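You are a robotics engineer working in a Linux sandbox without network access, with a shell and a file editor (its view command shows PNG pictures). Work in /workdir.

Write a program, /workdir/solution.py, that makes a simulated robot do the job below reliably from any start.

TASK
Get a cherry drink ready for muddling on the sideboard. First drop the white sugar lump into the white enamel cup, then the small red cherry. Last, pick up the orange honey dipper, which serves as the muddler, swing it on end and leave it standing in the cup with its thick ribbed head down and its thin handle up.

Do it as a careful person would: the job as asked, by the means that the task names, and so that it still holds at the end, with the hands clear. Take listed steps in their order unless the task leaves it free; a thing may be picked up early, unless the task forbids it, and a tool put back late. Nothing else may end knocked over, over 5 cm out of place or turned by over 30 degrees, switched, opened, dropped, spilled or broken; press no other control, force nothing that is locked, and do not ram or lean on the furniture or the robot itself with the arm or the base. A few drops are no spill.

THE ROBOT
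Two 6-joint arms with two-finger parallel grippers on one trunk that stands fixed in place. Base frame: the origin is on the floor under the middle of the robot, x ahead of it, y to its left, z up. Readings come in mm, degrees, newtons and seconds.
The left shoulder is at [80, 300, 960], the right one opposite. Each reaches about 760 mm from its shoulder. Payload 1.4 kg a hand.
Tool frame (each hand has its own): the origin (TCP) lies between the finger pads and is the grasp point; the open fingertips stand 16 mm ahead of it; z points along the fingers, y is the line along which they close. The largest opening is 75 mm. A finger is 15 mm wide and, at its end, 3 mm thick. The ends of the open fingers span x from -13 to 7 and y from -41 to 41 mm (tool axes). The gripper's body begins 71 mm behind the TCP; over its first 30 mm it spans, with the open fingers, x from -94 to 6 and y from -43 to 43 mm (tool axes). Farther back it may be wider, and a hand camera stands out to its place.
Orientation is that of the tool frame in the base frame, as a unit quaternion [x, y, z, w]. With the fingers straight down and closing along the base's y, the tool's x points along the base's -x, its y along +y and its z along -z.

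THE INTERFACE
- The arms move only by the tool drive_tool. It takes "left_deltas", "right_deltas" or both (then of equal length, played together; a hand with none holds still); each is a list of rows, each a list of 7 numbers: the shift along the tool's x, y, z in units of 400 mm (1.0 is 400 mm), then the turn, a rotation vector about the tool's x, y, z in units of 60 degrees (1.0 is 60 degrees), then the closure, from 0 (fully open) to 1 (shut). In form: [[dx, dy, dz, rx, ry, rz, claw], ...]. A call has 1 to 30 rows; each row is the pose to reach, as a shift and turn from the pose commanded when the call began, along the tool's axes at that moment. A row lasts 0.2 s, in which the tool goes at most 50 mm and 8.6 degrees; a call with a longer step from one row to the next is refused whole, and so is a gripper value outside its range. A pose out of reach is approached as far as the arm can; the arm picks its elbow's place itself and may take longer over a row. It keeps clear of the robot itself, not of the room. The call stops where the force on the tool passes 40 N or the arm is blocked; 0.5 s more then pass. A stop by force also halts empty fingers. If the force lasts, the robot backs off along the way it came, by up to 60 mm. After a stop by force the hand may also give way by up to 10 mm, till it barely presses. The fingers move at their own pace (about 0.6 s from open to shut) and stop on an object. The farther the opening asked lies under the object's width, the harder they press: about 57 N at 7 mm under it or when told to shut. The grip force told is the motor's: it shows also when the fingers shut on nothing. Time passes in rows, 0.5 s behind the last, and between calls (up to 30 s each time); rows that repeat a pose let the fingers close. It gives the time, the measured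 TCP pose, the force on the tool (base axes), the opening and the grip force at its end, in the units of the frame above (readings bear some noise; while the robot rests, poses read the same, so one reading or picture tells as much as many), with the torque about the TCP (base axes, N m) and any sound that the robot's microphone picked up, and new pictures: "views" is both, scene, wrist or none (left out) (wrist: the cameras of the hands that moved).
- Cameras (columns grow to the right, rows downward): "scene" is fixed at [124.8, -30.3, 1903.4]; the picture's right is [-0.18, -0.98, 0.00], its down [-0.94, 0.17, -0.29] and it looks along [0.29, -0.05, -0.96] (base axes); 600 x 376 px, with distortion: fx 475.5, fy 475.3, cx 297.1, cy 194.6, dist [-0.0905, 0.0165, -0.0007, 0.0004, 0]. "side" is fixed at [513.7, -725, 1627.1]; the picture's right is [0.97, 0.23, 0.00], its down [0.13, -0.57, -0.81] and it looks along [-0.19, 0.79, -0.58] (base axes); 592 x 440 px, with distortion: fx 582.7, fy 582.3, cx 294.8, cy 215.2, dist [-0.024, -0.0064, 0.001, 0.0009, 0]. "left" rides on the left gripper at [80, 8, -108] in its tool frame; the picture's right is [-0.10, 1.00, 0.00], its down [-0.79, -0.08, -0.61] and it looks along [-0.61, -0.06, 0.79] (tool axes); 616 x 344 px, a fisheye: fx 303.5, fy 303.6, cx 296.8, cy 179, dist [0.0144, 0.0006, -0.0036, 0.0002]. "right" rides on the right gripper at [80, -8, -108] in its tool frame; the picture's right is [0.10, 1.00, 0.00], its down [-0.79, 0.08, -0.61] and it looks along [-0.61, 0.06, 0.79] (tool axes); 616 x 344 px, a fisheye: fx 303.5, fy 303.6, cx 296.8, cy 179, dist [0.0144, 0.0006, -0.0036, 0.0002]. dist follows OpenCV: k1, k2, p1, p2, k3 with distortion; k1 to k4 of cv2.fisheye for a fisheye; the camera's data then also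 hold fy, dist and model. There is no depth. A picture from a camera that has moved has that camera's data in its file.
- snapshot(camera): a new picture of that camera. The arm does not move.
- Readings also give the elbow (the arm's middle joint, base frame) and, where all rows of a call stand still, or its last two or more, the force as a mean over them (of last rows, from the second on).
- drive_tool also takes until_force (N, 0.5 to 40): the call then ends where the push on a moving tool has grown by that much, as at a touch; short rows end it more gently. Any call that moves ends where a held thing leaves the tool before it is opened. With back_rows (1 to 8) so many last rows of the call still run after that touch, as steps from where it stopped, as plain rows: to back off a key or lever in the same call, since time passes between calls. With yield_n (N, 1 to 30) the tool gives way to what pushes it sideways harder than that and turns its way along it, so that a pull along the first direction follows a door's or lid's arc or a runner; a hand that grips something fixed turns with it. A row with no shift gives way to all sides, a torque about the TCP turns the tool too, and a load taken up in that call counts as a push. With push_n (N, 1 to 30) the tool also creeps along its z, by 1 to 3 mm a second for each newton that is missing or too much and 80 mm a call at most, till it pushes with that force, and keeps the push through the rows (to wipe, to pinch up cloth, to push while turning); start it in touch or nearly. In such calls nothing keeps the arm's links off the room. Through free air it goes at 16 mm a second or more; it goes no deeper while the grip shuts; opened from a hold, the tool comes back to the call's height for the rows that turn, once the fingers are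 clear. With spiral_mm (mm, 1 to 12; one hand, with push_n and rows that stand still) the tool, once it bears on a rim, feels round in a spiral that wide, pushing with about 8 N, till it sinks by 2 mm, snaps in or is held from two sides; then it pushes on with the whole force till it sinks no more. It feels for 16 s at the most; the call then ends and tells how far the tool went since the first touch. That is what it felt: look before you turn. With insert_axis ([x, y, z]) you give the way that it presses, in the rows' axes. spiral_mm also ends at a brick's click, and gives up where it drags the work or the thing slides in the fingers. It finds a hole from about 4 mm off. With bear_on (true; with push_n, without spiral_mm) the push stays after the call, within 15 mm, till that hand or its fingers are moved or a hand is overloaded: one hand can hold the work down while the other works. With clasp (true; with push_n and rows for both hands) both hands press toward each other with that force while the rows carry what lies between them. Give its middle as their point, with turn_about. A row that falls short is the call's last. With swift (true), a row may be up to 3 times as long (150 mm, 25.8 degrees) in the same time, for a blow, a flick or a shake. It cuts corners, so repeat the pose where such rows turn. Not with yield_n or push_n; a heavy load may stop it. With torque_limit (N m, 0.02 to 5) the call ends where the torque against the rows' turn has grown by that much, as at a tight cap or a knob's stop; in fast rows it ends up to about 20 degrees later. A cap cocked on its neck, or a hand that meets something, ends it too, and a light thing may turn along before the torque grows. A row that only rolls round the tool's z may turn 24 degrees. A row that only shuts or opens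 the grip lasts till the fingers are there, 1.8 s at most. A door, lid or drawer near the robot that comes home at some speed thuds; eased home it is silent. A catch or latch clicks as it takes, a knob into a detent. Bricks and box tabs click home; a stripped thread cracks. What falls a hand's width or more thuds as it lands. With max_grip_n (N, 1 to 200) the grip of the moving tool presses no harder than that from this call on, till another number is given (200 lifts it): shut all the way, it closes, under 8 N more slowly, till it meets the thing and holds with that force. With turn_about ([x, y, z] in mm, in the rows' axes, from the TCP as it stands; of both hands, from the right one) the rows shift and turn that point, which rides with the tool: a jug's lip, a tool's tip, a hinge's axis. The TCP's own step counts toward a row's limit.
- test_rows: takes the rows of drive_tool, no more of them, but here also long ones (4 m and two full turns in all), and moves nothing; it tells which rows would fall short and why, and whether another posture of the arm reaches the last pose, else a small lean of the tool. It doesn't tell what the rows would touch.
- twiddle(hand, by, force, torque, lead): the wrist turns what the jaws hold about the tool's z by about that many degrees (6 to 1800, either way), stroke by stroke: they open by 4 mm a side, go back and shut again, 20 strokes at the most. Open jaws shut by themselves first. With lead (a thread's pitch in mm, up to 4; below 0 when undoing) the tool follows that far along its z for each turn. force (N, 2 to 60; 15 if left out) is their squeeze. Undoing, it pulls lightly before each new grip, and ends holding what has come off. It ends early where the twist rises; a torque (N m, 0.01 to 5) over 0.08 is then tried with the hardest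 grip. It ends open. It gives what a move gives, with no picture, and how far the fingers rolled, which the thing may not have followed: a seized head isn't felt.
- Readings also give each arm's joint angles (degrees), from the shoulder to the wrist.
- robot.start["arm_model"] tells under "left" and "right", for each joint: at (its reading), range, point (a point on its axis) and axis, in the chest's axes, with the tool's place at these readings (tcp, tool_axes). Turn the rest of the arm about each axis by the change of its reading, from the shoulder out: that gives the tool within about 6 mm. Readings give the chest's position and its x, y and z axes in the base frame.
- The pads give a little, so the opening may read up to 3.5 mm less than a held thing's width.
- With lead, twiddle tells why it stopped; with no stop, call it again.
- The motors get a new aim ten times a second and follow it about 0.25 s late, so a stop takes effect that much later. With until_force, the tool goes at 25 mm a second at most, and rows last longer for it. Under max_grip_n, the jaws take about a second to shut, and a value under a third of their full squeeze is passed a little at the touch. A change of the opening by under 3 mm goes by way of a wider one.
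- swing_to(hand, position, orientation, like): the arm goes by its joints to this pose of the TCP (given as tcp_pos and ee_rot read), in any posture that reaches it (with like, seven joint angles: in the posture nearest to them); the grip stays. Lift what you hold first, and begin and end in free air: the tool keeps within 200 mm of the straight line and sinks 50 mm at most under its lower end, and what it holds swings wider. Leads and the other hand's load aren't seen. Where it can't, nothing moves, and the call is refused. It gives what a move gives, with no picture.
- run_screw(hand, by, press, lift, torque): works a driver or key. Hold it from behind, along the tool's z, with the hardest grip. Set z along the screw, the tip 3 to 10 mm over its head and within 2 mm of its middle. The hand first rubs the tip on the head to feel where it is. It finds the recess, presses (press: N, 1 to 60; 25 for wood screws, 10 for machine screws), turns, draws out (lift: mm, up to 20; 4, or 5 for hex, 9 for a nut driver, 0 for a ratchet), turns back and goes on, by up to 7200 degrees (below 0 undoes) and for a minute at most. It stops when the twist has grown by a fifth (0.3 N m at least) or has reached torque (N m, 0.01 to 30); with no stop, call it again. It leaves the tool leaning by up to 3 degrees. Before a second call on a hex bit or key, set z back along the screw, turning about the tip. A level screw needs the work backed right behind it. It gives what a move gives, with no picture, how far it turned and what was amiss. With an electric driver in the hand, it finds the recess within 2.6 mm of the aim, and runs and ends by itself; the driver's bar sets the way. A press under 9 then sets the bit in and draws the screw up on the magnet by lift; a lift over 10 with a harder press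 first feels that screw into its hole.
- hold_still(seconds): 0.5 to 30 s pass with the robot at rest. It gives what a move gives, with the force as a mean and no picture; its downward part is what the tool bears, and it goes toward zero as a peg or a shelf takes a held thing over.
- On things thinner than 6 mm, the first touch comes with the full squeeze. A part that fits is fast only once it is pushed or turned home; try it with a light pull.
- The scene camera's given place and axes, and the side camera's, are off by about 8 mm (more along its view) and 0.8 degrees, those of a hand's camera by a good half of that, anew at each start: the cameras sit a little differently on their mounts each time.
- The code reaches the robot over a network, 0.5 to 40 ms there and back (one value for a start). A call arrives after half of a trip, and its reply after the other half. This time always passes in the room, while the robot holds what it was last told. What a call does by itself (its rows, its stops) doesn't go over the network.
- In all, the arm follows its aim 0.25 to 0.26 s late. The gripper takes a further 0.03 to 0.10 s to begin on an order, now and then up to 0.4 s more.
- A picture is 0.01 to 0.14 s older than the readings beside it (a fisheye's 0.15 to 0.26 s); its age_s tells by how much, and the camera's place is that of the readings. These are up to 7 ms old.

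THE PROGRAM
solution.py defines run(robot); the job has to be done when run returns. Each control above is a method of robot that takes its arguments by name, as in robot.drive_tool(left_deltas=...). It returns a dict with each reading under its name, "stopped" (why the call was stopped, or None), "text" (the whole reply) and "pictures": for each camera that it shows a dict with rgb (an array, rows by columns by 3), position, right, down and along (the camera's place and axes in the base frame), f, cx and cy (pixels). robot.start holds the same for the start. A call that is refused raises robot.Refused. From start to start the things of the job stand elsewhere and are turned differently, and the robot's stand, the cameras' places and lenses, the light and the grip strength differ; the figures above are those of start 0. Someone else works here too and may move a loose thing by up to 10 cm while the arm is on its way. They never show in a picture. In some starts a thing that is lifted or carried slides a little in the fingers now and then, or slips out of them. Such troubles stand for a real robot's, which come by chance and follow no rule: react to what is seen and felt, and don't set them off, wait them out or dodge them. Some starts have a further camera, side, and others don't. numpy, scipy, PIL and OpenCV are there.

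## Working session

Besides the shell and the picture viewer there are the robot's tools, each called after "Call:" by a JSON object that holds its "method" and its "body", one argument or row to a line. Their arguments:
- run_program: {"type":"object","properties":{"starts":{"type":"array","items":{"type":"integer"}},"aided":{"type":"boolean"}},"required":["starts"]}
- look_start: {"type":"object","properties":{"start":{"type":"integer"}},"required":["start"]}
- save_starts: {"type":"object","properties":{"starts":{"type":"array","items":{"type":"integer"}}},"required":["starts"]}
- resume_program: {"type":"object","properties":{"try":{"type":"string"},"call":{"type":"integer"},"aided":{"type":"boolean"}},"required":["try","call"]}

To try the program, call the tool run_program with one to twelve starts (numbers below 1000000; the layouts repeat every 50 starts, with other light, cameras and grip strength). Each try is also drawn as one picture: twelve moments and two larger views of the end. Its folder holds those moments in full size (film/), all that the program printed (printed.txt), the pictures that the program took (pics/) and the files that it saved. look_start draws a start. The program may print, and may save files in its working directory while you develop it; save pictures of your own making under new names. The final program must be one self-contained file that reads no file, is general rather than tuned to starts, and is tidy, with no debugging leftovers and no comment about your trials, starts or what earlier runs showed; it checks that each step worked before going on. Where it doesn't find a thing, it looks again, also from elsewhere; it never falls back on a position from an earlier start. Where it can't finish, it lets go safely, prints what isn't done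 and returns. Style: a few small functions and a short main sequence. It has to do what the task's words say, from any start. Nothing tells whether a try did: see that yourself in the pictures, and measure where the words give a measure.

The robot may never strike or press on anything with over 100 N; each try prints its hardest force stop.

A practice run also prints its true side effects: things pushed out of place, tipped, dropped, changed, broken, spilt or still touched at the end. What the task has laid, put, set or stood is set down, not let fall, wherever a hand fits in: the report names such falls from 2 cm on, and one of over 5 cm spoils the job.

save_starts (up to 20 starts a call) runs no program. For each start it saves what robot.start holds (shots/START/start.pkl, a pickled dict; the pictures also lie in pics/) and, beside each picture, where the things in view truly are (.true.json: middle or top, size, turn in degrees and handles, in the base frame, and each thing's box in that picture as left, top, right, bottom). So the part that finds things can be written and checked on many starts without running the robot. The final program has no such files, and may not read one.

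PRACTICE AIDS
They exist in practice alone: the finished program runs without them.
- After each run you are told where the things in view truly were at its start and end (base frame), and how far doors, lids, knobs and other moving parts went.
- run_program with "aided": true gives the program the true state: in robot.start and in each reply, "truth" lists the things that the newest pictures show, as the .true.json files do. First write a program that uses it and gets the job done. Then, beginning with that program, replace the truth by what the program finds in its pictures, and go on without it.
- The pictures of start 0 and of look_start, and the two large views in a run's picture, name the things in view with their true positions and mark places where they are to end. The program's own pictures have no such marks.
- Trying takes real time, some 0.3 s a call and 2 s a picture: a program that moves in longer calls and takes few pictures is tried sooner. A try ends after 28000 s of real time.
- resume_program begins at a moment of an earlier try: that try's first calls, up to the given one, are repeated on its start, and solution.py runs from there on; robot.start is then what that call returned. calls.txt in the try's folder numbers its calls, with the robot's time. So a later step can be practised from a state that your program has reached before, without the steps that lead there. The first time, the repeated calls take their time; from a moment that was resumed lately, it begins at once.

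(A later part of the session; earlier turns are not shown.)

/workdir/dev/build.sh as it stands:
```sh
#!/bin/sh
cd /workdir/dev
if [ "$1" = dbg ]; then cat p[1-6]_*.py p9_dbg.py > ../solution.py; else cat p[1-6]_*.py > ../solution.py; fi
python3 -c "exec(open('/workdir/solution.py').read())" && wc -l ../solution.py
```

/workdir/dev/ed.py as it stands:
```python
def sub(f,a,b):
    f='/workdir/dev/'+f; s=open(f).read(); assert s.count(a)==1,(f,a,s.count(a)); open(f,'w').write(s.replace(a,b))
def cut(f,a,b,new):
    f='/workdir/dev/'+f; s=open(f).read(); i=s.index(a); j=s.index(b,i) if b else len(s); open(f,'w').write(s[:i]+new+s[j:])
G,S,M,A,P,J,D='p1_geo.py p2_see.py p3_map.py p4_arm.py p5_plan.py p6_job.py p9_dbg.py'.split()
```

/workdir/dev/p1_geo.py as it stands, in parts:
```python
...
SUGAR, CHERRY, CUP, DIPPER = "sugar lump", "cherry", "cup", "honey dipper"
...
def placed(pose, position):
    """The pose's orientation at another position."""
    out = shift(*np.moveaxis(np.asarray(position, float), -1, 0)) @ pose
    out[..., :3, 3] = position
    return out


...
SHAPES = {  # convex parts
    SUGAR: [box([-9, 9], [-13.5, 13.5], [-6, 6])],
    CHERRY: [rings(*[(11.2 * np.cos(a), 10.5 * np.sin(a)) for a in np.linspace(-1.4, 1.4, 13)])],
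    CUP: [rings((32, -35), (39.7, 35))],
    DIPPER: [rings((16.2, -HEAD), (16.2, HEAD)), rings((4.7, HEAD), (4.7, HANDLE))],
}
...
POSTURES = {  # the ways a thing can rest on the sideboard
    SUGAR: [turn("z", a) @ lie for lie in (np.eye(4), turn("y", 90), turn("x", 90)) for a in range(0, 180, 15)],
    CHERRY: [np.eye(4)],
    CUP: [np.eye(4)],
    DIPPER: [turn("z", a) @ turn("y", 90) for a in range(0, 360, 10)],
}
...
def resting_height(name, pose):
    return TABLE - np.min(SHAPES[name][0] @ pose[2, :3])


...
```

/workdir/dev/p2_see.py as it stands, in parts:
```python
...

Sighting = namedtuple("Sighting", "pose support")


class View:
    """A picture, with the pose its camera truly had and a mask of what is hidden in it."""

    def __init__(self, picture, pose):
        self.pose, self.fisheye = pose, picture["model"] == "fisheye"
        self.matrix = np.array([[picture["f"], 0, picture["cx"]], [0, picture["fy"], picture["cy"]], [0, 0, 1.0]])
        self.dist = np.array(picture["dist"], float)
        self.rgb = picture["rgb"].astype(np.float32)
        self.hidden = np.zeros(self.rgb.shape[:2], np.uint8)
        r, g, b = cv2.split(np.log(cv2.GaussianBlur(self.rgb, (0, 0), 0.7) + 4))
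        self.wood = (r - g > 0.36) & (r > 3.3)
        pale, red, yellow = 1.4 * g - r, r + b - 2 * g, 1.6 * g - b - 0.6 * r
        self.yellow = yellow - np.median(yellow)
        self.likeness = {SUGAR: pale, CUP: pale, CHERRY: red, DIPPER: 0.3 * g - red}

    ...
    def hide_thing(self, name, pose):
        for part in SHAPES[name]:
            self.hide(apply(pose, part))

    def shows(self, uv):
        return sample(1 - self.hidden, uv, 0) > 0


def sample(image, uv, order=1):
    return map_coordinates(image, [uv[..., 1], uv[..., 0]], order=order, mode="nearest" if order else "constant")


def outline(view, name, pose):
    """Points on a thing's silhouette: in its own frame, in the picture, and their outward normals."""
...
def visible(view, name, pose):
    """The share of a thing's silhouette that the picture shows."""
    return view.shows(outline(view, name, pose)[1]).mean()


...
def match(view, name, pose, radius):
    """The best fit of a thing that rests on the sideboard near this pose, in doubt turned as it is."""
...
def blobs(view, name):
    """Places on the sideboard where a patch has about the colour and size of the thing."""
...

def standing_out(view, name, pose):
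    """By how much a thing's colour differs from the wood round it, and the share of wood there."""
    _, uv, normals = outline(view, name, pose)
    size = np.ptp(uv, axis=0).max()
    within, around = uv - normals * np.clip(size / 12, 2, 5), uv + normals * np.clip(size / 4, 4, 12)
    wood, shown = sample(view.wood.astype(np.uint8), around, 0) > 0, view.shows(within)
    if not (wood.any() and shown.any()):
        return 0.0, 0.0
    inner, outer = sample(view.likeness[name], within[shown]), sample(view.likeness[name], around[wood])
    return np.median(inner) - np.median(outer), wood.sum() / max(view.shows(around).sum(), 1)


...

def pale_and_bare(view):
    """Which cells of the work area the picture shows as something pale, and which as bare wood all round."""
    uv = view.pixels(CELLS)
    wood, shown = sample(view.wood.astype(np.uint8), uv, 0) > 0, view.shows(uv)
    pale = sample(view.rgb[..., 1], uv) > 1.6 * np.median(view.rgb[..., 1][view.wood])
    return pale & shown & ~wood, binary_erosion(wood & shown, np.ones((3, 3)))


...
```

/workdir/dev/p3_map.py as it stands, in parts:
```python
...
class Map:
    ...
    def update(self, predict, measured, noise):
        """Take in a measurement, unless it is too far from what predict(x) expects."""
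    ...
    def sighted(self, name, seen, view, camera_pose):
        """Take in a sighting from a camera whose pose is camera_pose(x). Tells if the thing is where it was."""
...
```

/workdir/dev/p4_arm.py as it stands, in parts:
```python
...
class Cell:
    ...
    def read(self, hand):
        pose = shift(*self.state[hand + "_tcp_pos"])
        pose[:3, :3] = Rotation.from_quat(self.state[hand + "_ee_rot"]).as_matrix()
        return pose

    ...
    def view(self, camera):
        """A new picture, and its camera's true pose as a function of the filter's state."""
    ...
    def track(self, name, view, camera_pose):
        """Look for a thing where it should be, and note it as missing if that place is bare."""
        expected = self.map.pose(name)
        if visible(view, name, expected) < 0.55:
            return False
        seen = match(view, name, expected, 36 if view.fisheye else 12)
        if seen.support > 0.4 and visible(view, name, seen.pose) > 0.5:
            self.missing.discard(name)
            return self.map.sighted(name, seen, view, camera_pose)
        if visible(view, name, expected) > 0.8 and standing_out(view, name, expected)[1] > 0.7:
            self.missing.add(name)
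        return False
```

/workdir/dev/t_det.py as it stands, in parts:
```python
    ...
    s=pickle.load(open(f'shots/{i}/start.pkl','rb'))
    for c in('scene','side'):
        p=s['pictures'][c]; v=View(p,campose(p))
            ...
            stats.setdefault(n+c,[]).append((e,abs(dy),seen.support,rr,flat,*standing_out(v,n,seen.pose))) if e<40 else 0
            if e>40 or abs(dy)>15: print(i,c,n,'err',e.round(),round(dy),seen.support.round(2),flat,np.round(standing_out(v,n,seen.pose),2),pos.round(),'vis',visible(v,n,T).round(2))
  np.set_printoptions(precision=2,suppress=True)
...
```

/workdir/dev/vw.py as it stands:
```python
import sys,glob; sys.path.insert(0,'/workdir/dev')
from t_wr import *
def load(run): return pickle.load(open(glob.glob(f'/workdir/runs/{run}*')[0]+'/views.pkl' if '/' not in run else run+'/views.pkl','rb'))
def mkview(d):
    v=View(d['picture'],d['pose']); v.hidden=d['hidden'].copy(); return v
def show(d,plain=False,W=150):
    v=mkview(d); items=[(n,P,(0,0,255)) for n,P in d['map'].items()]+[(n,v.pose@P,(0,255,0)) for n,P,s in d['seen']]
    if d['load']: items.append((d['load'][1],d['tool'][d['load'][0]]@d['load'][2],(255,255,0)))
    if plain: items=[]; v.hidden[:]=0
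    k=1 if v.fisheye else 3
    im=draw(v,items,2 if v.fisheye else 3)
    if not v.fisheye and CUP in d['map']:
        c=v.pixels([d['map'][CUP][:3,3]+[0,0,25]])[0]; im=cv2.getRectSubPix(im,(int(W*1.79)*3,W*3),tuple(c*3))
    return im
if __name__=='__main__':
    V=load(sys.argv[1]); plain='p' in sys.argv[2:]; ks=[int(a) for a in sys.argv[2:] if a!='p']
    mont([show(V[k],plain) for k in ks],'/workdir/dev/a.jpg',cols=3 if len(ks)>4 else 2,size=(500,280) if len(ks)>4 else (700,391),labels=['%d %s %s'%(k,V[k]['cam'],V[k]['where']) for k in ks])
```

```bash
cd /workdir/dev && cat > /tmp/e.py <<'E'
import sys; sys.path.insert(0,'/workdir/dev')
from ed import *
cut(S,'def standing_out(','def pale_and_bare','''def wood_around(view, name, pose):
    """The share of a ring round a thing that the picture shows as wood."""
    _, uv, normals = outline(view, name, pose)
    ring = uv + normals * np.clip(np.ptp(uv, axis=0).max() / 4, 4, 12)
    return np.mean(sample(np.uint8(view.wood > view.hidden), ring, 0))


def has_colour(view, name, pose):
    _, uv, normals = outline(view, name, pose)
    inside = uv - normals * np.clip(np.ptp(uv, axis=0).max() / 12, 2, 5)
    hues = [sample(hue, inside[view.shows(inside)]) for hue in view.hues]
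    return all(len(hue) and low < np.median(hue) < high for hue, (low, high) in zip(hues, HUES[name]))


def detect(view, name):
    """Search the whole picture for a thing."""
    best, least = None, 0.62 if name in (SUGAR, CUP) else 0.45
    for place in blobs(view, name):
        pose = placed(POSTURES[name][0], place)
        if wood_around(view, name, pose) > 0.3:
            seen = match(view, name, pose, 5)
            score = seen.support * wood_around(view, name, seen.pose)
            if score > least and has_colour(view, name, seen.pose):
                best, least = seen, score
    return best


''')
sub(S,'''Sighting = namedtuple("Sighting", "pose support")
''','''Sighting = namedtuple("Sighting", "pose support")
HUES = {  # the ranges of a thing's redness and yellowness, as logarithms of colour ratios
    SUGAR: [(-1, 0.4), (-1, 0.22)],
    CUP: [(-1, 0.5), (-1, 0.22)],
    CHERRY: [(1.15, 4), (-3, -0.38)],
    DIPPER: [(0.35, 1.2), (0.3, 3)],
}
''')
sub(S,"        self.yellow = yellow - np.median(yellow)\n","        self.hues, self.yellow = (r - g, yellow), yellow - np.median(yellow)\n")
sub(M,"standing_out(view, name, expected)[1] > 0.7","wood_around(view, name, expected) > 0.65")
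E
python3 /tmp/e.py; cat t_wr.py | head -30; cat > t_fp.py <<'E'
import sys; sys.path.insert(0,'/workdir/dev')
from vw import *
from collections import Counter
from multiprocessing import Pool
def job(run):
    C=Counter(); rng=np.random.default_rng(0); out=[]
    for k,d in enumerate(load(run)):
        if CUP not in d['map'] or d['cam']=='side': continue
        v=mkview(d); known=dict(d['map']); known.update({a:v.pose@P for a,P,s in d['seen']})
        if d['load']: v.hide_thing(d['load'][1],d['tool'][d['load'][0]]@d['load'][2])
        for a,P,s in d['seen']:
            C[a[:3]+' true']+=1; C[a[:3]+' true badcol']+=not has_colour(v,a,v.pose@P)
        for nm,P in known.items(): v.hide_thing(nm,P)
        for nm in SHAPES:
            s=detect(v,nm)
            if s: out.append((run,k,d['cam'],nm,s.pose[:3,3].round(),round(s.support,2),d['truth'].get(nm,{}).get('centre')))
            for _ in range(3):
                P=placed(POSTURES[nm][0],[rng.uniform(400,720),rng.uniform(-250,320),resting_height(nm,POSTURES[nm][0])])
                if visible(v,nm,P)<.55: continue
                s=match(v,nm,P,36 if v.fisheye else 12); C[nm[:3]+' n']+=1
                if s.support>.4 and visible(v,nm,s.pose)>.5: C[nm[:3]+' false']+=1; C[nm[:3]+' false col']+=has_colour(v,nm,s.pose)
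    return C,out
if __name__=='__main__':
    R=Pool(2).map(job,sys.argv[1:]); print(sorted(sum([r[0] for r in R],Counter()).items()))
    for o in sum([r[1] for r in R],[])[:12]: print(*o)
E
cd /workdir; dev/build.sh dbg; time python3 dev/t_fp.py 010_start3 010_start11 008_start4 007
```

```text
import sys,json,pickle,time; sys.path.insert(0,'/workdir/dev')
from t_det import *
from mont import mont
def tool_of(r,h):
    T=np.eye(4); T[:3,:3]=Rotation.from_quat(r[h+'_ee_rot']).as_matrix(); T[:3,3]=r[h+'_tcp_pos']; return T
def wrist_view(r,h,offset=np.zeros(3)):
    p=r['pictures'][h]; T=tool_of(r,h); C=campose(p); C[:3,3]+=T[:3,:3]@offset
    v=View(p,C)
    for s in(1,-1): v.hide(apply(T,finger(s,r[h+'_gripper_width'])))
    v.hide(apply(T,PALM))
    return v,T
def draw(v,items,k=2):
    im=cv2.resize(np.clip(255*(v.rgb/255)**0.7,0,255).astype(np.uint8)[...,::-1],None,fx=k,fy=k,interpolation=cv2.INTER_CUBIC)
    cs,_=cv2.findContours(cv2.resize(v.hidden,None,fx=k,fy=k,interpolation=cv2.INTER_NEAREST),cv2.RETR_LIST,cv2.CHAIN_APPROX_NONE)
    cv2.drawContours(im,cs,-1,(255,100,0),1)
    for n,pose,col in items:
        for u in outline(v,n,pose)[1]: cv2.circle(im,tuple(((u+.5)*k-.5).round().astype(int).tolist()),1,col,-1)
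    return np.ascontiguousarray(im[::-1,::-1]) if v.fisheye else im
if __name__=='__main__':
  np.set_printoptions(precision=2,suppress=True)
  log=pickle.load(open(sys.argv[1],'rb')); ims=[]
  for tag,r in log[1:]:
    for h in HANDS:
      if h not in r.get('pictures',{}): continue
      v,T=wrist_view(r,h); items=[]
      tips=apply(T,[(FINGERTIP+[0,r[h+'_gripper_width']/2,0])*[1,s,1] for s in(1,-1)])
      o=fingertip_offset(v,tips); print(tag,h,'mount',None if o is None else T[:3,:3].T@o)
      for t in r['truth']:
        if t['name'] not in NM: continue
        n=NM[t['name']]; P=true_pose(t); t0=time.time()
1220 ../solution.py
[('che false', 10), ('che n', 466), ('che true', 44), ('che true badcol', 1), ('cup false', 9), ('cup false col', 7), ('cup n', 456), ('cup true', 160), ('hon false', 9), ('hon n', 456), ('hon true', 144), ('hon true badcol', 5), ('sug false', 42), ('sug false col', 27), ('sug n', 455), ('sug true', 24)]
008_start4 63 scene cup [651.  98. 924.] 1.0 [635.0, 105.0, 925.0]
008_start4 99 scene honey dipper [406. 136. 909.] 0.79 [414.0, 101.0, 1079.0]Traceback (most recent call last):
  File "/tmp/e.py", line 41, in <module>
    sub(M,"standing_out(view, name, expected)[1] > 0.7","wood_around(view, name, expected) > 0.65")
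    ~~~^^^^^^^^^^^^^^^^^^^^^^^^^^^^^^^^^^^^^^^^^^^^^^^^^^^^^^^^^^^^^^^^^^^^^^^^^^^^^^^^^^^^^^^^^^^^
  File "/workdir/dev/ed.py", line 2, in sub
    f='/workdir/dev/'+f; s=open(f).read(); assert s.count(a)==1,(f,a,s.count(a)); open(f,'w').write(s.replace(a,b))
                                                  ^^^^^^^^^^^^^
AssertionError: ('/workdir/dev/p3_map.py', 'standing_out(view, name, expected)[1] > 0.7', 0)

real	1m43.658s
user	2m56.862s
sys	0m0.577s
```

```bash
cd /workdir/dev && cat > /tmp/e.py <<'E'
import sys; sys.path.insert(0,'/workdir/dev')
from ed import *
cut(A,'        if seen.support > 0.4 and visible','','''        if seen.support < (0.7 if name == SUGAR else 0.4) or visible(view, name, seen.pose) < 0.5:
            if visible(view, name, expected) > 0.8 and wood_around(view, name, expected) > 0.65:
                self.missing.add(name)
        elif has_colour(view, name, seen.pose):
            self.missing.discard(name)
            return self.map.sighted(name, seen, view, camera_pose)
        return False
''')
E
python3 /tmp/e.py; cd ..; dev/build.sh dbg; cat > /tmp/t.py <<'E'
import sys; sys.path.insert(0,'/workdir/dev')
from vw import *
for run in ('010_start3','010_start11','008_start4','007','006'):
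    for k,d in enumerate(load(run)):
        if d['cam']=='side': continue
        v=mkview(d)
        if d['load']: v.hide_thing(d['load'][1],d['tool'][d['load'][0]]@d['load'][2])
        for a,P,s in d['seen']:
            P=v.pose@P
            if not has_colour(v,a,P) or a==SUGAR and s<.9:
                _, uv, normals = outline(v, a, P); inside = uv - normals * np.clip(np.ptp(uv, axis=0).max() / 12, 2, 5)
                print(run,k,d['cam'],a,round(s,2),[np.median(sample(h,inside[v.shows(inside)])).round(2) for h in v.hues],P[:3,3].round(),d['truth'][a]['centre'])
E
python3 /tmp/t.py; python3 dev/t_det.py 2>&1 | grep -v side | head -30
```

```text
1221 ../solution.py
010_start3 48 right honey dipper 0.24 [np.float32(nan), np.float32(nan)] [ 436.   35. 1001.] [440.0, 40.0, 1025.0]
010_start3 49 left honey dipper 0.39 [np.float32(nan), np.float32(nan)] [ 439.   35. 1001.] [440.0, 40.0, 1025.0]
010_start11 50 right honey dipper 0.7 [np.float32(nan), np.float32(nan)] [444.  15. 998.] [445.0, 19.0, 1020.0]
010_start11 51 left honey dipper 0.4 [np.float32(nan), np.float32(nan)] [451.  13. 997.] [445.0, 19.0, 1020.0]
008_start4 25 scene cherry 0.77 [np.float32(1.13), np.float32(-0.53)] [554. 273. 895.] [533.0, 260.0, 900.0]
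008_start4 49 right honey dipper 0.5 [np.float32(0.95), np.float32(0.26)] [631. -37. 904.] [643.0, -32.0, 906.0]
Traceback (most recent call last):
  File "/workdir/dev/t_det.py", line 23, in <module>
    stats.setdefault(n+c,[]).append((e,abs(dy),seen.support,rr,flat,*standing_out(v,n,seen.pose))) if e<40 else 0
                                                                     ^^^^^^^^^^^^
NameError: name 'standing_out' is not defined
numpy/_core/fromnumeric.py:3860: RuntimeWarning: Mean of empty slice.
  return _methods._mean(a, axis=axis, dtype=dtype,
numpy/_core/_methods.py:144: RuntimeWarning: invalid value encountered in divide
  ret = ret.dtype.type(ret / rcount)
```

```bash
cd /workdir/dev && python3 - <<'E'
import sys; sys.path.insert(0,'/workdir/dev')
from ed import *
sub(S,"CHERRY: [(1.15, 4), (-3, -0.38)]","CHERRY: [(1.1, 4), (-3, -0.38)]")
sub(S,"DIPPER: [(0.35, 1.2), (0.3, 3)]","DIPPER: [(0.35, 1.2), (0.25, 3)]")
s=open('t_det.py').read().replace("*standing_out(v,n,seen.pose)","wood_around(v,n,seen.pose)").replace("np.round(standing_out(v,n,seen.pose),2)","wood_around(v,n,seen.pose)").replace("for c in('scene','side'):","for c in('scene',):"); open('t_det.py','w').write(s)
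E
cd ..; dev/build.sh dbg; python3 dev/t_det.py 2>&1 | head -40; (python3 dev/mock.py 0-2 movecup,slipche,swing > /tmp/m1.txt 2>&1 &  python3 dev/mock.py 3-5 movesug,sliphon,slipsug > /tmp/m2.txt 2>&1; wait); cut -c1-600 /tmp/m1.txt /tmp/m2.txt
```

```text
1221 ../solution.py
17 scene cherry MISSED 1.0
sugar lumpscene 40 
 [[ 2.06  0.    1.    1.    1.    0.85]
 [11.54  0.96  1.    1.01  1.    1.  ]
 [26.91  9.83  1.    1.02  1.    1.  ]]
cupscene 40 
 [[ 2.42  0.    0.88  0.97  1.    0.72]
 [11.42  0.    1.    0.99  1.    1.  ]
 [26.14  0.    1.    1.01  1.    1.  ]]
cherryscene 39 
 [[ 3.56  0.    0.5   1.    1.    0.85]
 [12.5   0.    0.75  1.02  1.    1.  ]
 [22.84  0.    1.    1.03  1.    1.  ]]
honey dipperscene 40 
 [[ 0.52  0.04  0.9   1.    1.    0.81]
 [11.48  0.4   0.98  1.02  1.    1.  ]
 [27.38  1.57  1.    1.04  1.    1.  ]]
48.892902135849
0 OK  29s moved cup; sug in r12 z945; che in r12 z949; hon in r9 z895 t1 | Trying again: the cup is not where it was. / 
1 BAD 48s moved cup; sug in r13 z949; che slip; che in r14 z952; swing-36; HIT table |  missed the honey dipper. / Trying again: the fingers missed the honey dipper. / Trying again: the fingers missed the honey dipper. / Trying again: the fingers missed the honey dipper. / Trying again: the fingers missed the honey dipper. / Trying again: the fingers missed the honey dipper. / Trying again: the fingers missed the honey dipper. / Trying again: the fingers missed the honey dipper. / Trying again: the fingers missed the honey dipper. / Not done: the honey dipper is not in the cup. / 
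2 BAD 45s moved cup; sug in r11 z952; che slip; che in r10 z955; swing11; HIT table; HIT hon |  missed the honey dipper. / Trying again: the fingers missed the honey dipper. / Trying again: the fingers missed the honey dipper. / Trying again: the fingers missed the honey dipper. / Trying again: the fingers missed the honey dipper. / Trying again: the fingers missed the honey dipper. / Trying again: the fingers missed the honey dipper. / Trying again: the fingers missed the honey dipper. / Trying again: the fingers missed the honey dipper. / Not done: the honey dipper is not in the cup. / 
3 OK  33s moved sug; sug slip; sug in r13 z944; che in r13 z948; hon slip; hon in r3 z895 t2 | Trying again: the sugar lump is not where it was. / Trying again:         the held thing left. / Trying again:         the held thing left. / 
4 OK  27s sug slip; moved sug; sug in r12 z945; che in r11 z954; hon slip; hon in r7 z896 t0 | Trying again:         the held thing left. / Trying again: the sugar lump is not where it was. / Trying again:         the held thing left. / 
5 OK  21s moved sug; sug slip; sug in r12 z951; che in r10 z961; hon in r2 z985 t0 | Trying again: the sugar lump is not where it was. / Trying again:         the held thing left. / Trying again:         the held thing left. / 
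```

Call:
{"method": "run_program", "body": {
  "starts": [0,1,2,4,5,6,7,8],
  "aided": true
}}

```text
start 0: the program ran to its end; ended at 177 s after 153 calls; force stops 0; side effects: none; picture: runs/011_start0/film.png
truly, at the start (base frame, mm): sugar lump middle [425.0, 262.0, 896.0], turned -97.0 degrees; enamel cup middle [541.0, 17.0, 925.0], turned -95.0 degrees; cherry middle [549.0, 134.0, 900.0], turned -142.0 degrees; honey dipper middle [387.0, -75.0, 906.0], turned -177.0 degrees; boiled potato middle [386.0, -290.0, 913.0], turned 72.0 degrees; ricer saucer middle [463.0, -440.0, 910.0], turned -90.0 degrees; potato ricer middle [479.0, -440.0, 983.0], turned -90.0 degrees; left sideboard drawer middle [438.0, 270.0, 774.0], slid to 0.0 (shut 0.0, open 256.0); boiled potato middle [446.0, -290.0, 913.0], turned 99.0 degrees; boiled potato dish middle [446.0, -290.0, 902.0], turned -90.0 degrees; boiled potato middle [506.0, -290.0, 913.0], turned 81.0 degrees; potato ricer lever middle [571.0, -440.0, 1211.0], turned to 98.0 degrees (shut 0.0, open 98.0); right sideboard drawer middle [438.0, -270.0, 774.0], slid to 0.0 (shut 0.0, open 256.0)
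truly, at the end (base frame, mm): sugar lump middle [535.0, 23.0, 900.0], turned -141.0 degrees; enamel cup middle [541.0, 17.0, 925.0], turned -95.0 degrees; cherry middle [547.0, -1.0, 904.0], turned -125.0 degrees; honey dipper middle [387.0, -75.0, 906.0], turned -177.0 degrees; boiled potato middle [386.0, -290.0, 913.0], turned 72.0 degrees; boiled potato middle [446.0, -290.0, 913.0], turned 99.0 degrees; boiled potato dish middle [446.0, -290.0, 902.0], turned -90.0 degrees; boiled potato middle [506.0, -290.0, 913.0], turned 81.0 degrees; ricer saucer middle [463.0, -440.0, 910.0], turned -90.0 degrees; potato ricer middle [479.0, -440.0, 983.0], turned -90.0 degrees; right sideboard drawer middle [438.0, -270.0, 774.0], slid to 0.0 (shut 0.0, open 256.0); left sideboard drawer middle [438.0, 270.0, 774.0], slid to 0.0 (shut 0.0, open 256.0); potato ricer lever middle [571.0, -440.0, 1211.0], turned to 98.0 degrees (shut 0.0, open 98.0)
truly, parts that move: left sideboard drawer slides from 0 (shut) to 256 (open) mm: 0 at the start, 0 to 0 on the way, 0 at the end; potato ricer lever turns from 0 (shut) to 98 (open) degrees: 98 at the start, 98 to 98 on the way, 98 at the end; right sideboard drawer slides from 0 (shut) to 256 (open) mm: 0 at the start, 0 to 0 on the way, 0 at the end; bay leaf drawer slides from 0 (shut) to 98 (open) mm: 0 at the start, 0 to 0 on the way, 0 at the end; nutmeg drawer slides from 0 (shut) to 98 (open) mm: 0 at the start, 0 to 0 on the way, 0 at the end; cinnamon drawer slides from 0 (shut) to 98 (open) mm: 0 at the start, 0 to 0 on the way, 0 at the end; dried chilli drawer slides from 0 (shut) to 98 (open) mm: 0 at the start, 0 to 0 on the way, 0 at the end; vanilla drawer slides from 0 (shut) to 98 (open) mm: 0 at the start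, 0 to 0 on the way, 0 at the end
Trying again: the left hand is held up.
Trying again: the left hand is held up.
Trying again: the left hand is held up.
Trying again: the left hand is held up.
Trying again: the left hand is held up.
Trying again: the left hand is held up.
Trying again: the left hand is held up.
Trying again: the left hand is held up.
Trying again: the left hand is held up.
Trying again: the left hand is held up.
Trying again: the left hand is held up.
Trying again: the left hand is held up.
Not done: the honey dipper is not in the cup.

start 1: the program ran to its end; ended at 230 s after 208 calls; force stops 0; side effects: none; picture: runs/011_start1/film.png
truly, at the start (base frame, mm): sugar lump middle [463.0, 300.0, 896.0], turned 131.0 degrees; enamel cup middle [586.0, 120.0, 925.0], turned -150.0 degrees; cherry middle [702.0, 146.0, 900.0], turned 70.0 degrees; honey dipper middle [706.0, -173.0, 906.0], turned 8.0 degrees; boiled potato middle [486.0, -290.0, 913.0], turned 72.0 degrees; boiled potato dish middle [546.0, -290.0, 902.0], turned -90.0 degrees; boiled potato middle [546.0, -290.0, 913.0], turned 99.0 degrees; left sideboard drawer middle [538.0, 270.0, 774.0], slid to 0.0 (shut 0.0, open 256.0); right sideboard drawer middle [538.0, -270.0, 774.0], slid to 0.0 (shut 0.0, open 256.0); ricer saucer middle [563.0, -440.0, 910.0], turned -90.0 degrees; boiled potato middle [606.0, -290.0, 913.0], turned 81.0 degrees; potato ricer middle [579.0, -440.0, 983.0], turned -90.0 degrees
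truly, at the end (base frame, mm): sugar lump middle [593.0, 117.0, 900.0], turned 71.0 degrees; enamel cup middle [586.0, 120.0, 925.0], turned -150.0 degrees; cherry middle [702.0, 146.0, 900.0], turned 70.0 degrees; honey dipper middle [706.0, -173.0, 906.0], turned 8.0 degrees; boiled potato middle [486.0, -290.0, 913.0], turned 72.0 degrees; boiled potato middle [546.0, -290.0, 913.0], turned 99.0 degrees; boiled potato dish middle [546.0, -290.0, 902.0], turned -90.0 degrees; left sideboard drawer middle [538.0, 270.0, 774.0], slid to 0.0 (shut 0.0, open 256.0); boiled potato middle [606.0, -290.0, 913.0], turned 81.0 degrees; ricer saucer middle [563.0, -440.0, 910.0], turned -90.0 degrees; right sideboard drawer middle [538.0, -270.0, 774.0], slid to 0.0 (shut 0.0, open 256.0); potato ricer middle [579.0, -440.0, 983.0], turned -90.0 degrees
truly, parts that move: left sideboard drawer slides from 0 (shut) to 256 (open) mm: 0 at the start, 0 to 0 on the way, 0 at the end; right sideboard drawer slides from 0 (shut) to 256 (open) mm: 0 at the start, 0 to 0 on the way, 0 at the end; bay leaf drawer slides from 0 (shut) to 98 (open) mm: 0 at the start, 0 to 0 on the way, 0 at the end; potato ricer lever turns from 0 (shut) to 98 (open) degrees: 98 at the start, 98 to 98 on the way, 98 at the end; vanilla drawer slides from 0 (shut) to 98 (open) mm: 0 at the start, 0 to 0 on the way, 0 at the end; star anise drawer slides from 0 (shut) to 98 (open) mm: 0 at the start, 0 to 0 on the way, 0 at the end; nutmeg drawer slides from 0 (shut) to 98 (open) mm: 0 at the start, 0 to 0 on the way, 0 at the end; cinnamon drawer slides from 0 (shut) to 98 (open) mm: 0 at the start, 0 to 0 on the way, 0 at the end
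Trying again: the sugar lump is not where it was.
Trying again: the fingers missed the sugar lump.
Trying again: the fingers missed the sugar lump.
Trying again: the fingers missed the sugar lump.
Trying again: the fingers missed the sugar lump.
Trying again: the fingers missed the sugar lump.
Trying again: the sugar lump is not where it was.
Not done: the sugar lump is not in the cup.

start 2: the program ran to its end; ended at 215 s after 196 calls; force stops 0; side effects: none; picture: runs/011_start2/film.png
truly, at the start (base frame, mm): sugar lump middle [404.0, 228.0, 896.0], turned 77.0 degrees; enamel cup middle [501.0, -23.0, 925.0], turned -45.0 degrees; cherry middle [474.0, 79.0, 900.0], turned -84.0 degrees; honey dipper middle [484.0, -134.0, 906.0], turned 179.0 degrees; boiled potato middle [386.0, -390.0, 913.0], turned 72.0 degrees; boiled potato middle [446.0, -390.0, 913.0], turned 99.0 degrees; boiled potato dish middle [446.0, -390.0, 902.0], turned -90.0 degrees; ricer saucer middle [463.0, -540.0, 910.0], turned -90.0 degrees; potato ricer middle [479.0, -540.0, 983.0], turned -90.0 degrees; boiled potato middle [506.0, -390.0, 913.0], turned 81.0 degrees; left sideboard drawer middle [438.0, 170.0, 774.0], slid to 0.0 (shut 0.0, open 256.0); right sideboard drawer middle [438.0, -370.0, 774.0], slid to 0.0 (shut 0.0, open 256.0); potato ricer lever middle [571.0, -540.0, 1211.0], turned to 98.0 degrees (shut 0.0, open 98.0)
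truly, at the end (base frame, mm): sugar lump middle [448.0, 4.0, 900.0], turned 75.0 degrees; enamel cup middle [444.0, 16.0, 925.0], turned -43.0 degrees; cherry middle [462.0, 25.0, 904.0], turned -27.0 degrees; honey dipper middle [430.0, 12.0, 955.0], turned 164.0 degrees; boiled potato middle [386.0, -390.0, 913.0], turned 72.0 degrees; boiled potato middle [446.0, -390.0, 913.0], turned 99.0 degrees; boiled potato dish middle [446.0, -390.0, 902.0], turned -90.0 degrees; boiled potato middle [506.0, -390.0, 913.0], turned 81.0 degrees; left sideboard drawer middle [438.0, 170.0, 774.0], slid to 0.0 (shut 0.0, open 256.0); right sideboard drawer middle [438.0, -370.0, 774.0], slid to 0.0 (shut 0.0, open 256.0); ricer saucer middle [463.0, -540.0, 910.0], turned -90.0 degrees; potato ricer middle [479.0, -540.0, 983.0], turned -90.0 degrees
truly, parts that move: left sideboard drawer slides from 0 (shut) to 256 (open) mm: 0 at the start, 0 to 0 on the way, 0 at the end; right sideboard drawer slides from 0 (shut) to 256 (open) mm: 0 at the start, 0 to 0 on the way, 0 at the end; potato ricer lever turns from 0 (shut) to 98 (open) degrees: 98 at the start, 98 to 98 on the way, 98 at the end; bay leaf drawer slides from 0 (shut) to 98 (open) mm: 0 at the start, 0 to 0 on the way, 0 at the end; nutmeg drawer slides from 0 (shut) to 98 (open) mm: 0 at the start, 0 to 0 on the way, 0 at the end; star anise drawer slides from 0 (shut) to 98 (open) mm: 0 at the start, 0 to 0 on the way, 0 at the end; cinnamon drawer slides from 0 (shut) to 98 (open) mm: 0 at the start, 0 to 0 on the way, 0 at the end; vanilla drawer slides from 0 (shut) to 98 (open) mm: 0 at the start, 0 to 0 on the way, 0 at the end
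Trying again: the honey dipper is not where it was.
Not done: the honey dipper is not in the cup.

start 4: the program ran to its end; ended at 255 s after 242 calls; force stops 0; side effects: none; picture: runs/011_start4/film.png
truly, at the start (base frame, mm): sugar lump middle [433.0, 185.0, 896.0], turned 124.0 degrees; enamel cup middle [591.0, 80.0, 925.0], turned -114.0 degrees; cherry middle [533.0, 260.0, 900.0], turned 127.0 degrees; honey dipper middle [643.0, -32.0, 906.0], turned 8.0 degrees; boiled potato middle [436.0, -290.0, 913.0], turned 72.0 degrees; boiled potato dish middle [496.0, -290.0, 902.0], turned -90.0 degrees; boiled potato middle [496.0, -290.0, 913.0], turned 99.0 degrees; right sideboard drawer middle [488.0, -270.0, 774.0], slid to 0.0 (shut 0.0, open 256.0); left sideboard drawer middle [488.0, 270.0, 774.0], slid to 0.0 (shut 0.0, open 256.0); ricer saucer middle [513.0, -440.0, 910.0], turned -90.0 degrees; boiled potato middle [556.0, -290.0, 913.0], turned 81.0 degrees; potato ricer middle [529.0, -440.0, 983.0], turned -90.0 degrees
truly, at the end (base frame, mm): sugar lump middle [615.0, 110.0, 900.0], turned 164.0 degrees; enamel cup middle [630.0, 106.0, 925.0], turned -121.0 degrees; cherry middle [648.0, 105.0, 904.0], turned 53.0 degrees; honey dipper middle [620.0, 106.0, 959.0], turned 176.0 degrees; boiled potato middle [436.0, -290.0, 913.0], turned 72.0 degrees; boiled potato middle [496.0, -290.0, 913.0], turned 99.0 degrees; boiled potato dish middle [496.0, -290.0, 902.0], turned -90.0 degrees; boiled potato middle [556.0, -290.0, 913.0], turned 81.0 degrees; left sideboard drawer middle [488.0, 270.0, 774.0], slid to 0.0 (shut 0.0, open 256.0); ricer saucer middle [513.0, -440.0, 910.0], turned -90.0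 degrees; right sideboard drawer middle [488.0, -270.0, 774.0], slid to 0.0 (shut 0.0, open 256.0); potato ricer middle [529.0, -440.0, 983.0], turned -90.0 degrees; potato ricer lever middle [621.0, -440.0, 1211.0], turned to 98.0 degrees (shut 0.0, open 98.0)
truly, parts that move: right sideboard drawer slides from 0 (shut) to 256 (open) mm: 0 at the start, 0 to 0 on the way, 0 at the end; left sideboard drawer slides from 0 (shut) to 256 (open) mm: 0 at the start, 0 to 0 on the way, 0 at the end; bay leaf drawer slides from 0 (shut) to 98 (open) mm: 0 at the start, 0 to 0 on the way, 0 at the end; nutmeg drawer slides from 0 (shut) to 98 (open) mm: 0 at the start, 0 to 0 on the way, 0 at the end; potato ricer lever turns from 0 (shut) to 98 (open) degrees: 98 at the start, 98 to 98 on the way, 98 at the end; vanilla drawer slides from 0 (shut) to 98 (open) mm: 0 at the start, 0 to 0 on the way, 0 at the end; star anise drawer slides from 0 (shut) to 98 (open) mm: 0 at the start, 0 to 0 on the way, 0 at the end; cinnamon drawer slides from 0 (shut) to 98 (open) mm: 0 at the start, 0 to 0 on the way, 0 at the end
Trying again: the sugar lump is not where it was.
Trying again: the cup is not where it was.
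Trying again: the cup is not where it was.

start 5: the program ran to its end; ended at 286 s after 270 calls; force stops 0; side effects: none; picture: runs/011_start5/film.png
truly, at the start (base frame, mm): sugar lump middle [455.0, 146.0, 896.0], turned -40.0 degrees; enamel cup middle [636.0, 47.0, 925.0], turned -37.0 degrees; cherry middle [488.0, 237.0, 900.0], turned -175.0 degrees; honey dipper middle [501.0, 23.0, 906.0], turned 130.0 degrees; boiled potato middle [486.0, -340.0, 913.0], turned 72.0 degrees; boiled potato dish middle [546.0, -340.0, 902.0], turned -90.0 degrees; boiled potato middle [546.0, -340.0, 913.0], turned 99.0 degrees; right sideboard drawer middle [538.0, -320.0, 774.0], slid to 0.0 (shut 0.0, open 256.0); left sideboard drawer middle [538.0, 220.0, 774.0], slid to 0.0 (shut 0.0, open 256.0); boiled potato middle [606.0, -340.0, 913.0], turned 81.0 degrees; ricer saucer middle [563.0, -490.0, 910.0], turned -90.0 degrees; potato ricer middle [579.0, -490.0, 983.0], turned -90.0 degrees
truly, at the end (base frame, mm): sugar lump middle [624.0, 52.0, 900.0], turned -91.0 degrees; enamel cup middle [636.0, 47.0, 925.0], turned -37.0 degrees; cherry middle [488.0, 237.0, 900.0], turned -175.0 degrees; honey dipper middle [501.0, 23.0, 906.0], turned 130.0 degrees; boiled potato middle [486.0, -340.0, 913.0], turned 72.0 degrees; boiled potato middle [546.0, -340.0, 913.0], turned 99.0 degrees; boiled potato dish middle [546.0, -340.0, 902.0], turned -90.0 degrees; boiled potato middle [606.0, -340.0, 913.0], turned 81.0 degrees; left sideboard drawer middle [538.0, 220.0, 774.0], slid to 0.0 (shut 0.0, open 256.0); right sideboard drawer middle [538.0, -320.0, 774.0], slid to 0.0 (shut 0.0, open 256.0); ricer saucer middle [563.0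, -490.0, 910.0], turned -90.0 degrees; potato ricer middle [579.0, -490.0, 983.0], turned -90.0 degrees
truly, parts that move: right sideboard drawer slides from 0 (shut) to 256 (open) mm: 0 at the start, 0 to 0 on the way, 0 at the end; left sideboard drawer slides from 0 (shut) to 256 (open) mm: 0 at the start, 0 to 0 on the way, 0 at the end; bay leaf drawer slides from 0 (shut) to 98 (open) mm: 0 at the start, 0 to 0 on the way, 0 at the end; potato ricer lever turns from 0 (shut) to 98 (open) degrees: 98 at the start, 98 to 98 on the way, 98 at the end; vanilla drawer slides from 0 (shut) to 98 (open) mm: 0 at the start, 0 to 0 on the way, 0 at the end; star anise drawer slides from 0 (shut) to 98 (open) mm: 0 at the start, 0 to 0 on the way, 0 at the end; nutmeg drawer slides from 0 (shut) to 98 (open) mm: 0 at the start, 0 to 0 on the way, 0 at the end; cinnamon drawer slides from 0 (shut) to 98 (open) mm: 0 at the start, 0 to 0 on the way, 0 at the end
Trying again: the fingers missed the sugar lump.
Trying again: the fingers missed the sugar lump.
Trying again: the fingers missed the sugar lump.
Trying again: the fingers missed the sugar lump.
Trying again: the fingers missed the sugar lump.
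Trying again: the fingers missed the sugar lump.
Trying again: the fingers missed the sugar lump.
Trying again: the fingers missed the sugar lump.
Trying again: the fingers missed the sugar lump.
Trying again: the fingers missed the sugar lump.
Trying again: the fingers missed the sugar lump.
Not done: the sugar lump is not in the cup.

start 6: the program ran to its end; ended at 274 s after 260 calls; force stops 0; side effects: none; picture: runs/011_start6/film.png
truly, at the start (base frame, mm): sugar lump middle [554.0, 25.0, 896.0], turned -75.0 degrees; enamel cup middle [670.0, -57.0, 925.0], turned -107.0 degrees; cherry middle [534.0, 171.0, 900.0], turned -169.0 degrees; honey dipper middle [476.0, -205.0, 906.0], turned 114.0 degrees; boiled potato middle [536.0, -440.0, 913.0], turned 72.0 degrees; boiled potato dish middle [596.0, -440.0, 902.0], turned -90.0 degrees; boiled potato middle [596.0, -440.0, 913.0], turned 99.0 degrees; right sideboard drawer middle [588.0, -420.0, 774.0], slid to 0.0 (shut 0.0, open 256.0); left sideboard drawer middle [588.0, 120.0, 774.0], slid to 0.0 (shut 0.0, open 256.0); boiled potato middle [656.0, -440.0, 913.0], turned 81.0 degrees; ricer saucer middle [613.0, -590.0, 910.0], turned -90.0 degrees; potato ricer middle [629.0, -590.0, 983.0], turned -90.0 degrees
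truly, at the end (base frame, mm): sugar lump middle [667.0, -56.0, 900.0], turned -71.0 degrees; enamel cup middle [670.0, -57.0, 925.0], turned -107.0 degrees; cherry middle [534.0, 171.0, 900.0], turned -169.0 degrees; honey dipper middle [476.0, -205.0, 906.0], turned 114.0 degrees; boiled potato middle [536.0, -440.0, 913.0], turned 72.0 degrees; boiled potato middle [596.0, -440.0, 913.0], turned 99.0 degrees; boiled potato dish middle [596.0, -440.0, 902.0], turned -90.0 degrees; left sideboard drawer middle [588.0, 120.0, 774.0], slid to 0.0 (shut 0.0, open 256.0); boiled potato middle [656.0, -440.0, 913.0], turned 81.0 degrees
truly, parts that move: right sideboard drawer slides from 0 (shut) to 256 (open) mm: 0 at the start, 0 to 0 on the way, 0 at the end; left sideboard drawer slides from 0 (shut) to 256 (open) mm: 0 at the start, 0 to 0 on the way, 0 at the end; nutmeg drawer slides from 0 (shut) to 98 (open) mm: 0 at the start, 0 to 0 on the way, 0 at the end; bay leaf drawer slides from 0 (shut) to 98 (open) mm: 0 at the start, 0 to 0 on the way, 0 at the end; cinnamon drawer slides from 0 (shut) to 98 (open) mm: 0 at the start, 0 to 0 on the way, 0 at the end; star anise drawer slides from 0 (shut) to 98 (open) mm: 0 at the start, 0 to 0 on the way, 0 at the end; stock cube drawer slides from 0 (shut) to 98 (open) mm: 0 at the start, 0 to 0 on the way, 0 at the end
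Trying again: the fingers missed the sugar lump.
Trying again: the fingers missed the sugar lump.
Trying again: the fingers missed the sugar lump.
Trying again: the fingers missed the sugar lump.
Trying again: the fingers missed the sugar lump.
Trying again: the fingers missed the sugar lump.
Trying again: the fingers missed the sugar lump.
Trying again: the fingers missed the sugar lump.
Trying again: the fingers missed the sugar lump.
Trying again: the fingers missed the sugar lump.
Trying again: the fingers missed the sugar lump.
Not done: the sugar lump is not in the cup.

start 7: the program ran to its end; ended at 310 s after 284 calls; force stops 0; side effects: none; picture: runs/011_start7/film.png
truly, at the start (base frame, mm): sugar lump middle [524.0, 241.0, 896.0], turned -24.0 degrees; enamel cup middle [589.0, 78.0, 925.0], turned 169.0 degrees; cherry middle [612.0, 240.0, 900.0], turned -57.0 degrees; honey dipper middle [508.0, 90.0, 906.0], turned 92.0 degrees; boiled potato middle [436.0, -290.0, 913.0], turned 72.0 degrees; boiled potato dish middle [496.0, -290.0, 902.0], turned -90.0 degrees; boiled potato middle [496.0, -290.0, 913.0], turned 99.0 degrees; left sideboard drawer middle [488.0, 270.0, 774.0], slid to 0.0 (shut 0.0, open 256.0); right sideboard drawer middle [488.0, -270.0, 774.0], slid to 0.0 (shut 0.0, open 256.0); ricer saucer middle [513.0, -440.0, 910.0], turned -90.0 degrees; boiled potato middle [556.0, -290.0, 913.0], turned 81.0 degrees; potato ricer middle [529.0, -440.0, 983.0], turned -90.0 degrees
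truly, at the end (base frame, mm): sugar lump middle [594.0, 81.0, 900.0], turned -81.0 degrees; enamel cup middle [580.0, 80.0, 925.0], turned 168.0 degrees; cherry middle [566.0, 91.0, 904.0], turned -129.0 degrees; honey dipper middle [579.0, 62.0, 957.0], turned -76.0 degrees; boiled potato middle [436.0, -290.0, 913.0], turned 72.0 degrees; boiled potato middle [496.0, -290.0, 913.0], turned 99.0 degrees; boiled potato dish middle [496.0, -290.0, 902.0], turned -90.0 degrees; boiled potato middle [556.0, -290.0, 913.0], turned 81.0 degrees; left sideboard drawer middle [488.0, 270.0, 774.0], slid to 0.0 (shut 0.0, open 256.0); ricer saucer middle [513.0, -440.0, 910.0], turned -90.0 degrees; right sideboard drawer middle [488.0, -270.0, 774.0], slid to 0.0 (shut 0.0, open 256.0); potato ricer middle [529.0, -440.0, 983.0], turned -90.0 degrees; potato ricer lever middle [621.0, -440.0, 1211.0], turned to 98.0 degrees (shut 0.0, open 98.0)
truly, parts that move: left sideboard drawer slides from 0 (shut) to 256 (open) mm: 0 at the start, 0 to 0 on the way, 0 at the end; right sideboard drawer slides from 0 (shut) to 256 (open) mm: 0 at the start, 0 to 0 on the way, 0 at the end; bay leaf drawer slides from 0 (shut) to 98 (open) mm: 0 at the start, 0 to 0 on the way, 0 at the end; nutmeg drawer slides from 0 (shut) to 98 (open) mm: 0 at the start, 0 to 0 on the way, 0 at the end; potato ricer lever turns from 0 (shut) to 98 (open) degrees: 98 at the start, 98 to 98 on the way, 98 at the end; vanilla drawer slides from 0 (shut) to 98 (open) mm: 0 at the start, 0 to 0 on the way, 0 at the end; star anise drawer slides from 0 (shut) to 98 (open) mm: 0 at the start, 0 to 0 on the way, 0 at the end; cinnamon drawer slides from 0 (shut) to 98 (open) mm: 0 at the start, 0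 to 0 on the way, 0 at the end
Trying again: the left hand is held up.
Trying again: the left hand is held up.
Trying again: the left hand is held up.
Trying again: the left hand is held up.

start 8: the program ran to its end; ended at 368 s after 386 calls; force stops 0; side effects: honey dipper is still touched; picture: runs/011_start8/film.png
truly, at the start (base frame, mm): sugar lump middle [338.0, 91.0, 896.0], turned -97.0 degrees; enamel cup middle [582.0, 18.0, 925.0], turned -18.0 degrees; cherry middle [613.0, 184.0, 900.0], turned 111.0 degrees; honey dipper middle [558.0, -137.0, 906.0], turned 26.0 degrees; boiled potato middle [386.0, -290.0, 913.0], turned 72.0 degrees; ricer saucer middle [463.0, -440.0, 910.0], turned -90.0 degrees; potato ricer middle [479.0, -440.0, 983.0], turned -90.0 degrees; left sideboard drawer middle [438.0, 270.0, 774.0], slid to 0.0 (shut 0.0, open 256.0); boiled potato middle [446.0, -290.0, 913.0], turned 99.0 degrees; boiled potato dish middle [446.0, -290.0, 902.0], turned -90.0 degrees; boiled potato middle [506.0, -290.0, 913.0], turned 81.0 degrees; potato ricer lever middle [571.0, -440.0, 1211.0], turned to 98.0 degrees (shut 0.0, open 98.0); right sideboard drawer middle [438.0, -270.0, 774.0], slid to 0.0 (shut 0.0, open 256.0)
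truly, at the end (base frame, mm): sugar lump middle [572.0, 27.0, 900.0], turned -112.0 degrees; enamel cup middle [584.0, 21.0, 925.0], turned -30.0 degrees; cherry middle [598.0, 11.0, 904.0], turned 64.0 degrees; honey dipper middle [323.0, -11.0, 907.0], turned 62.0 degrees; boiled potato middle [386.0, -290.0, 913.0], turned 72.0 degrees; boiled potato middle [446.0, -290.0, 913.0], turned 99.0 degrees; boiled potato dish middle [446.0, -290.0, 902.0], turned -90.0 degrees; right sideboard drawer middle [438.0, -270.0, 774.0], slid to 0.0 (shut 0.0, open 256.0); boiled potato middle [506.0, -290.0, 913.0], turned 81.0 degrees; left sideboard drawer middle [438.0, 270.0, 774.0], slid to 0.0 (shut 0.0, open 256.0); ricer saucer middle [463.0, -440.0, 910.0], turned -90.0 degrees; potato ricer middle [479.0, -440.0, 983.0], turned -90.0 degrees
truly, parts that move: left sideboard drawer slides from 0 (shut) to 256 (open) mm: 0 at the start, 0 to 0 on the way, 0 at the end; potato ricer lever turns from 0 (shut) to 98 (open) degrees: 98 at the start, 98 to 98 on the way, 98 at the end; right sideboard drawer slides from 0 (shut) to 256 (open) mm: 0 at the start, 0 to 0 on the way, 0 at the end; bay leaf drawer slides from 0 (shut) to 98 (open) mm: 0 at the start, 0 to 0 on the way, 0 at the end; nutmeg drawer slides from 0 (shut) to 98 (open) mm: 0 at the start, 0 to 0 on the way, 0 at the end; dried chilli drawer slides from 0 (shut) to 98 (open) mm: 0 at the start, 0 to 0 on the way, 0 at the end; vanilla drawer slides from 0 (shut) to 98 (open) mm: 0 at the start, 0 to 0 on the way, 0 at the end; star anise drawer slides from 0 (shut) to 98 (open) mm: 0 at the start, 0 to 0 on the way, 0 at the end
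Trying again: the sugar lump is not where it was.
Trying again: the cup is not where it was.
Trying again: the cup is not where it was.
Trying again: the right hand is held up.
Trying again: the right hand is held up.
Trying again: the right hand is held up.
Trying again: the right hand is held up.
Trying again: the right hand is held up.
Trying again: the right hand is held up.
Trying again: the right hand is held up.
Trying again: the right hand is held up.
Trying again: the right hand is held up.
Trying again: the right hand is held up.
Trying again: the right hand is held up.
Trying again: the right hand is held up.
Not done: the honey dipper is not in the cup.
Traceback (most recent call last):
  File "solution.py", line 1216, in run
    try: _run(_Robot(robot))
         ~~~~^^^^^^^^^^^^^^^
  File "solution.py", line 1152, in run
    stand_back(cell)
    ~~~~~~~~~~^^^^^^
  File "solution.py", line 1140, in stand_back
    set_down(cell)
    ~~~~~~~~^^^^^^
  File "solution.py", line 1012, in set_down
    cell.reach(hand, raised(hand, goal, height), 2 + height / 5)
    ~~~~~~~~~~^^^^^^^^^^^^^^^^^^^^^^^^^^^^^^^^^^^^^^^^^^^^^^^^^^
  File "solution.py", line 580, in reach
    raise Setback(f"the {hand} hand is held up")
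<run_path>.Setback: the right hand is held up
```

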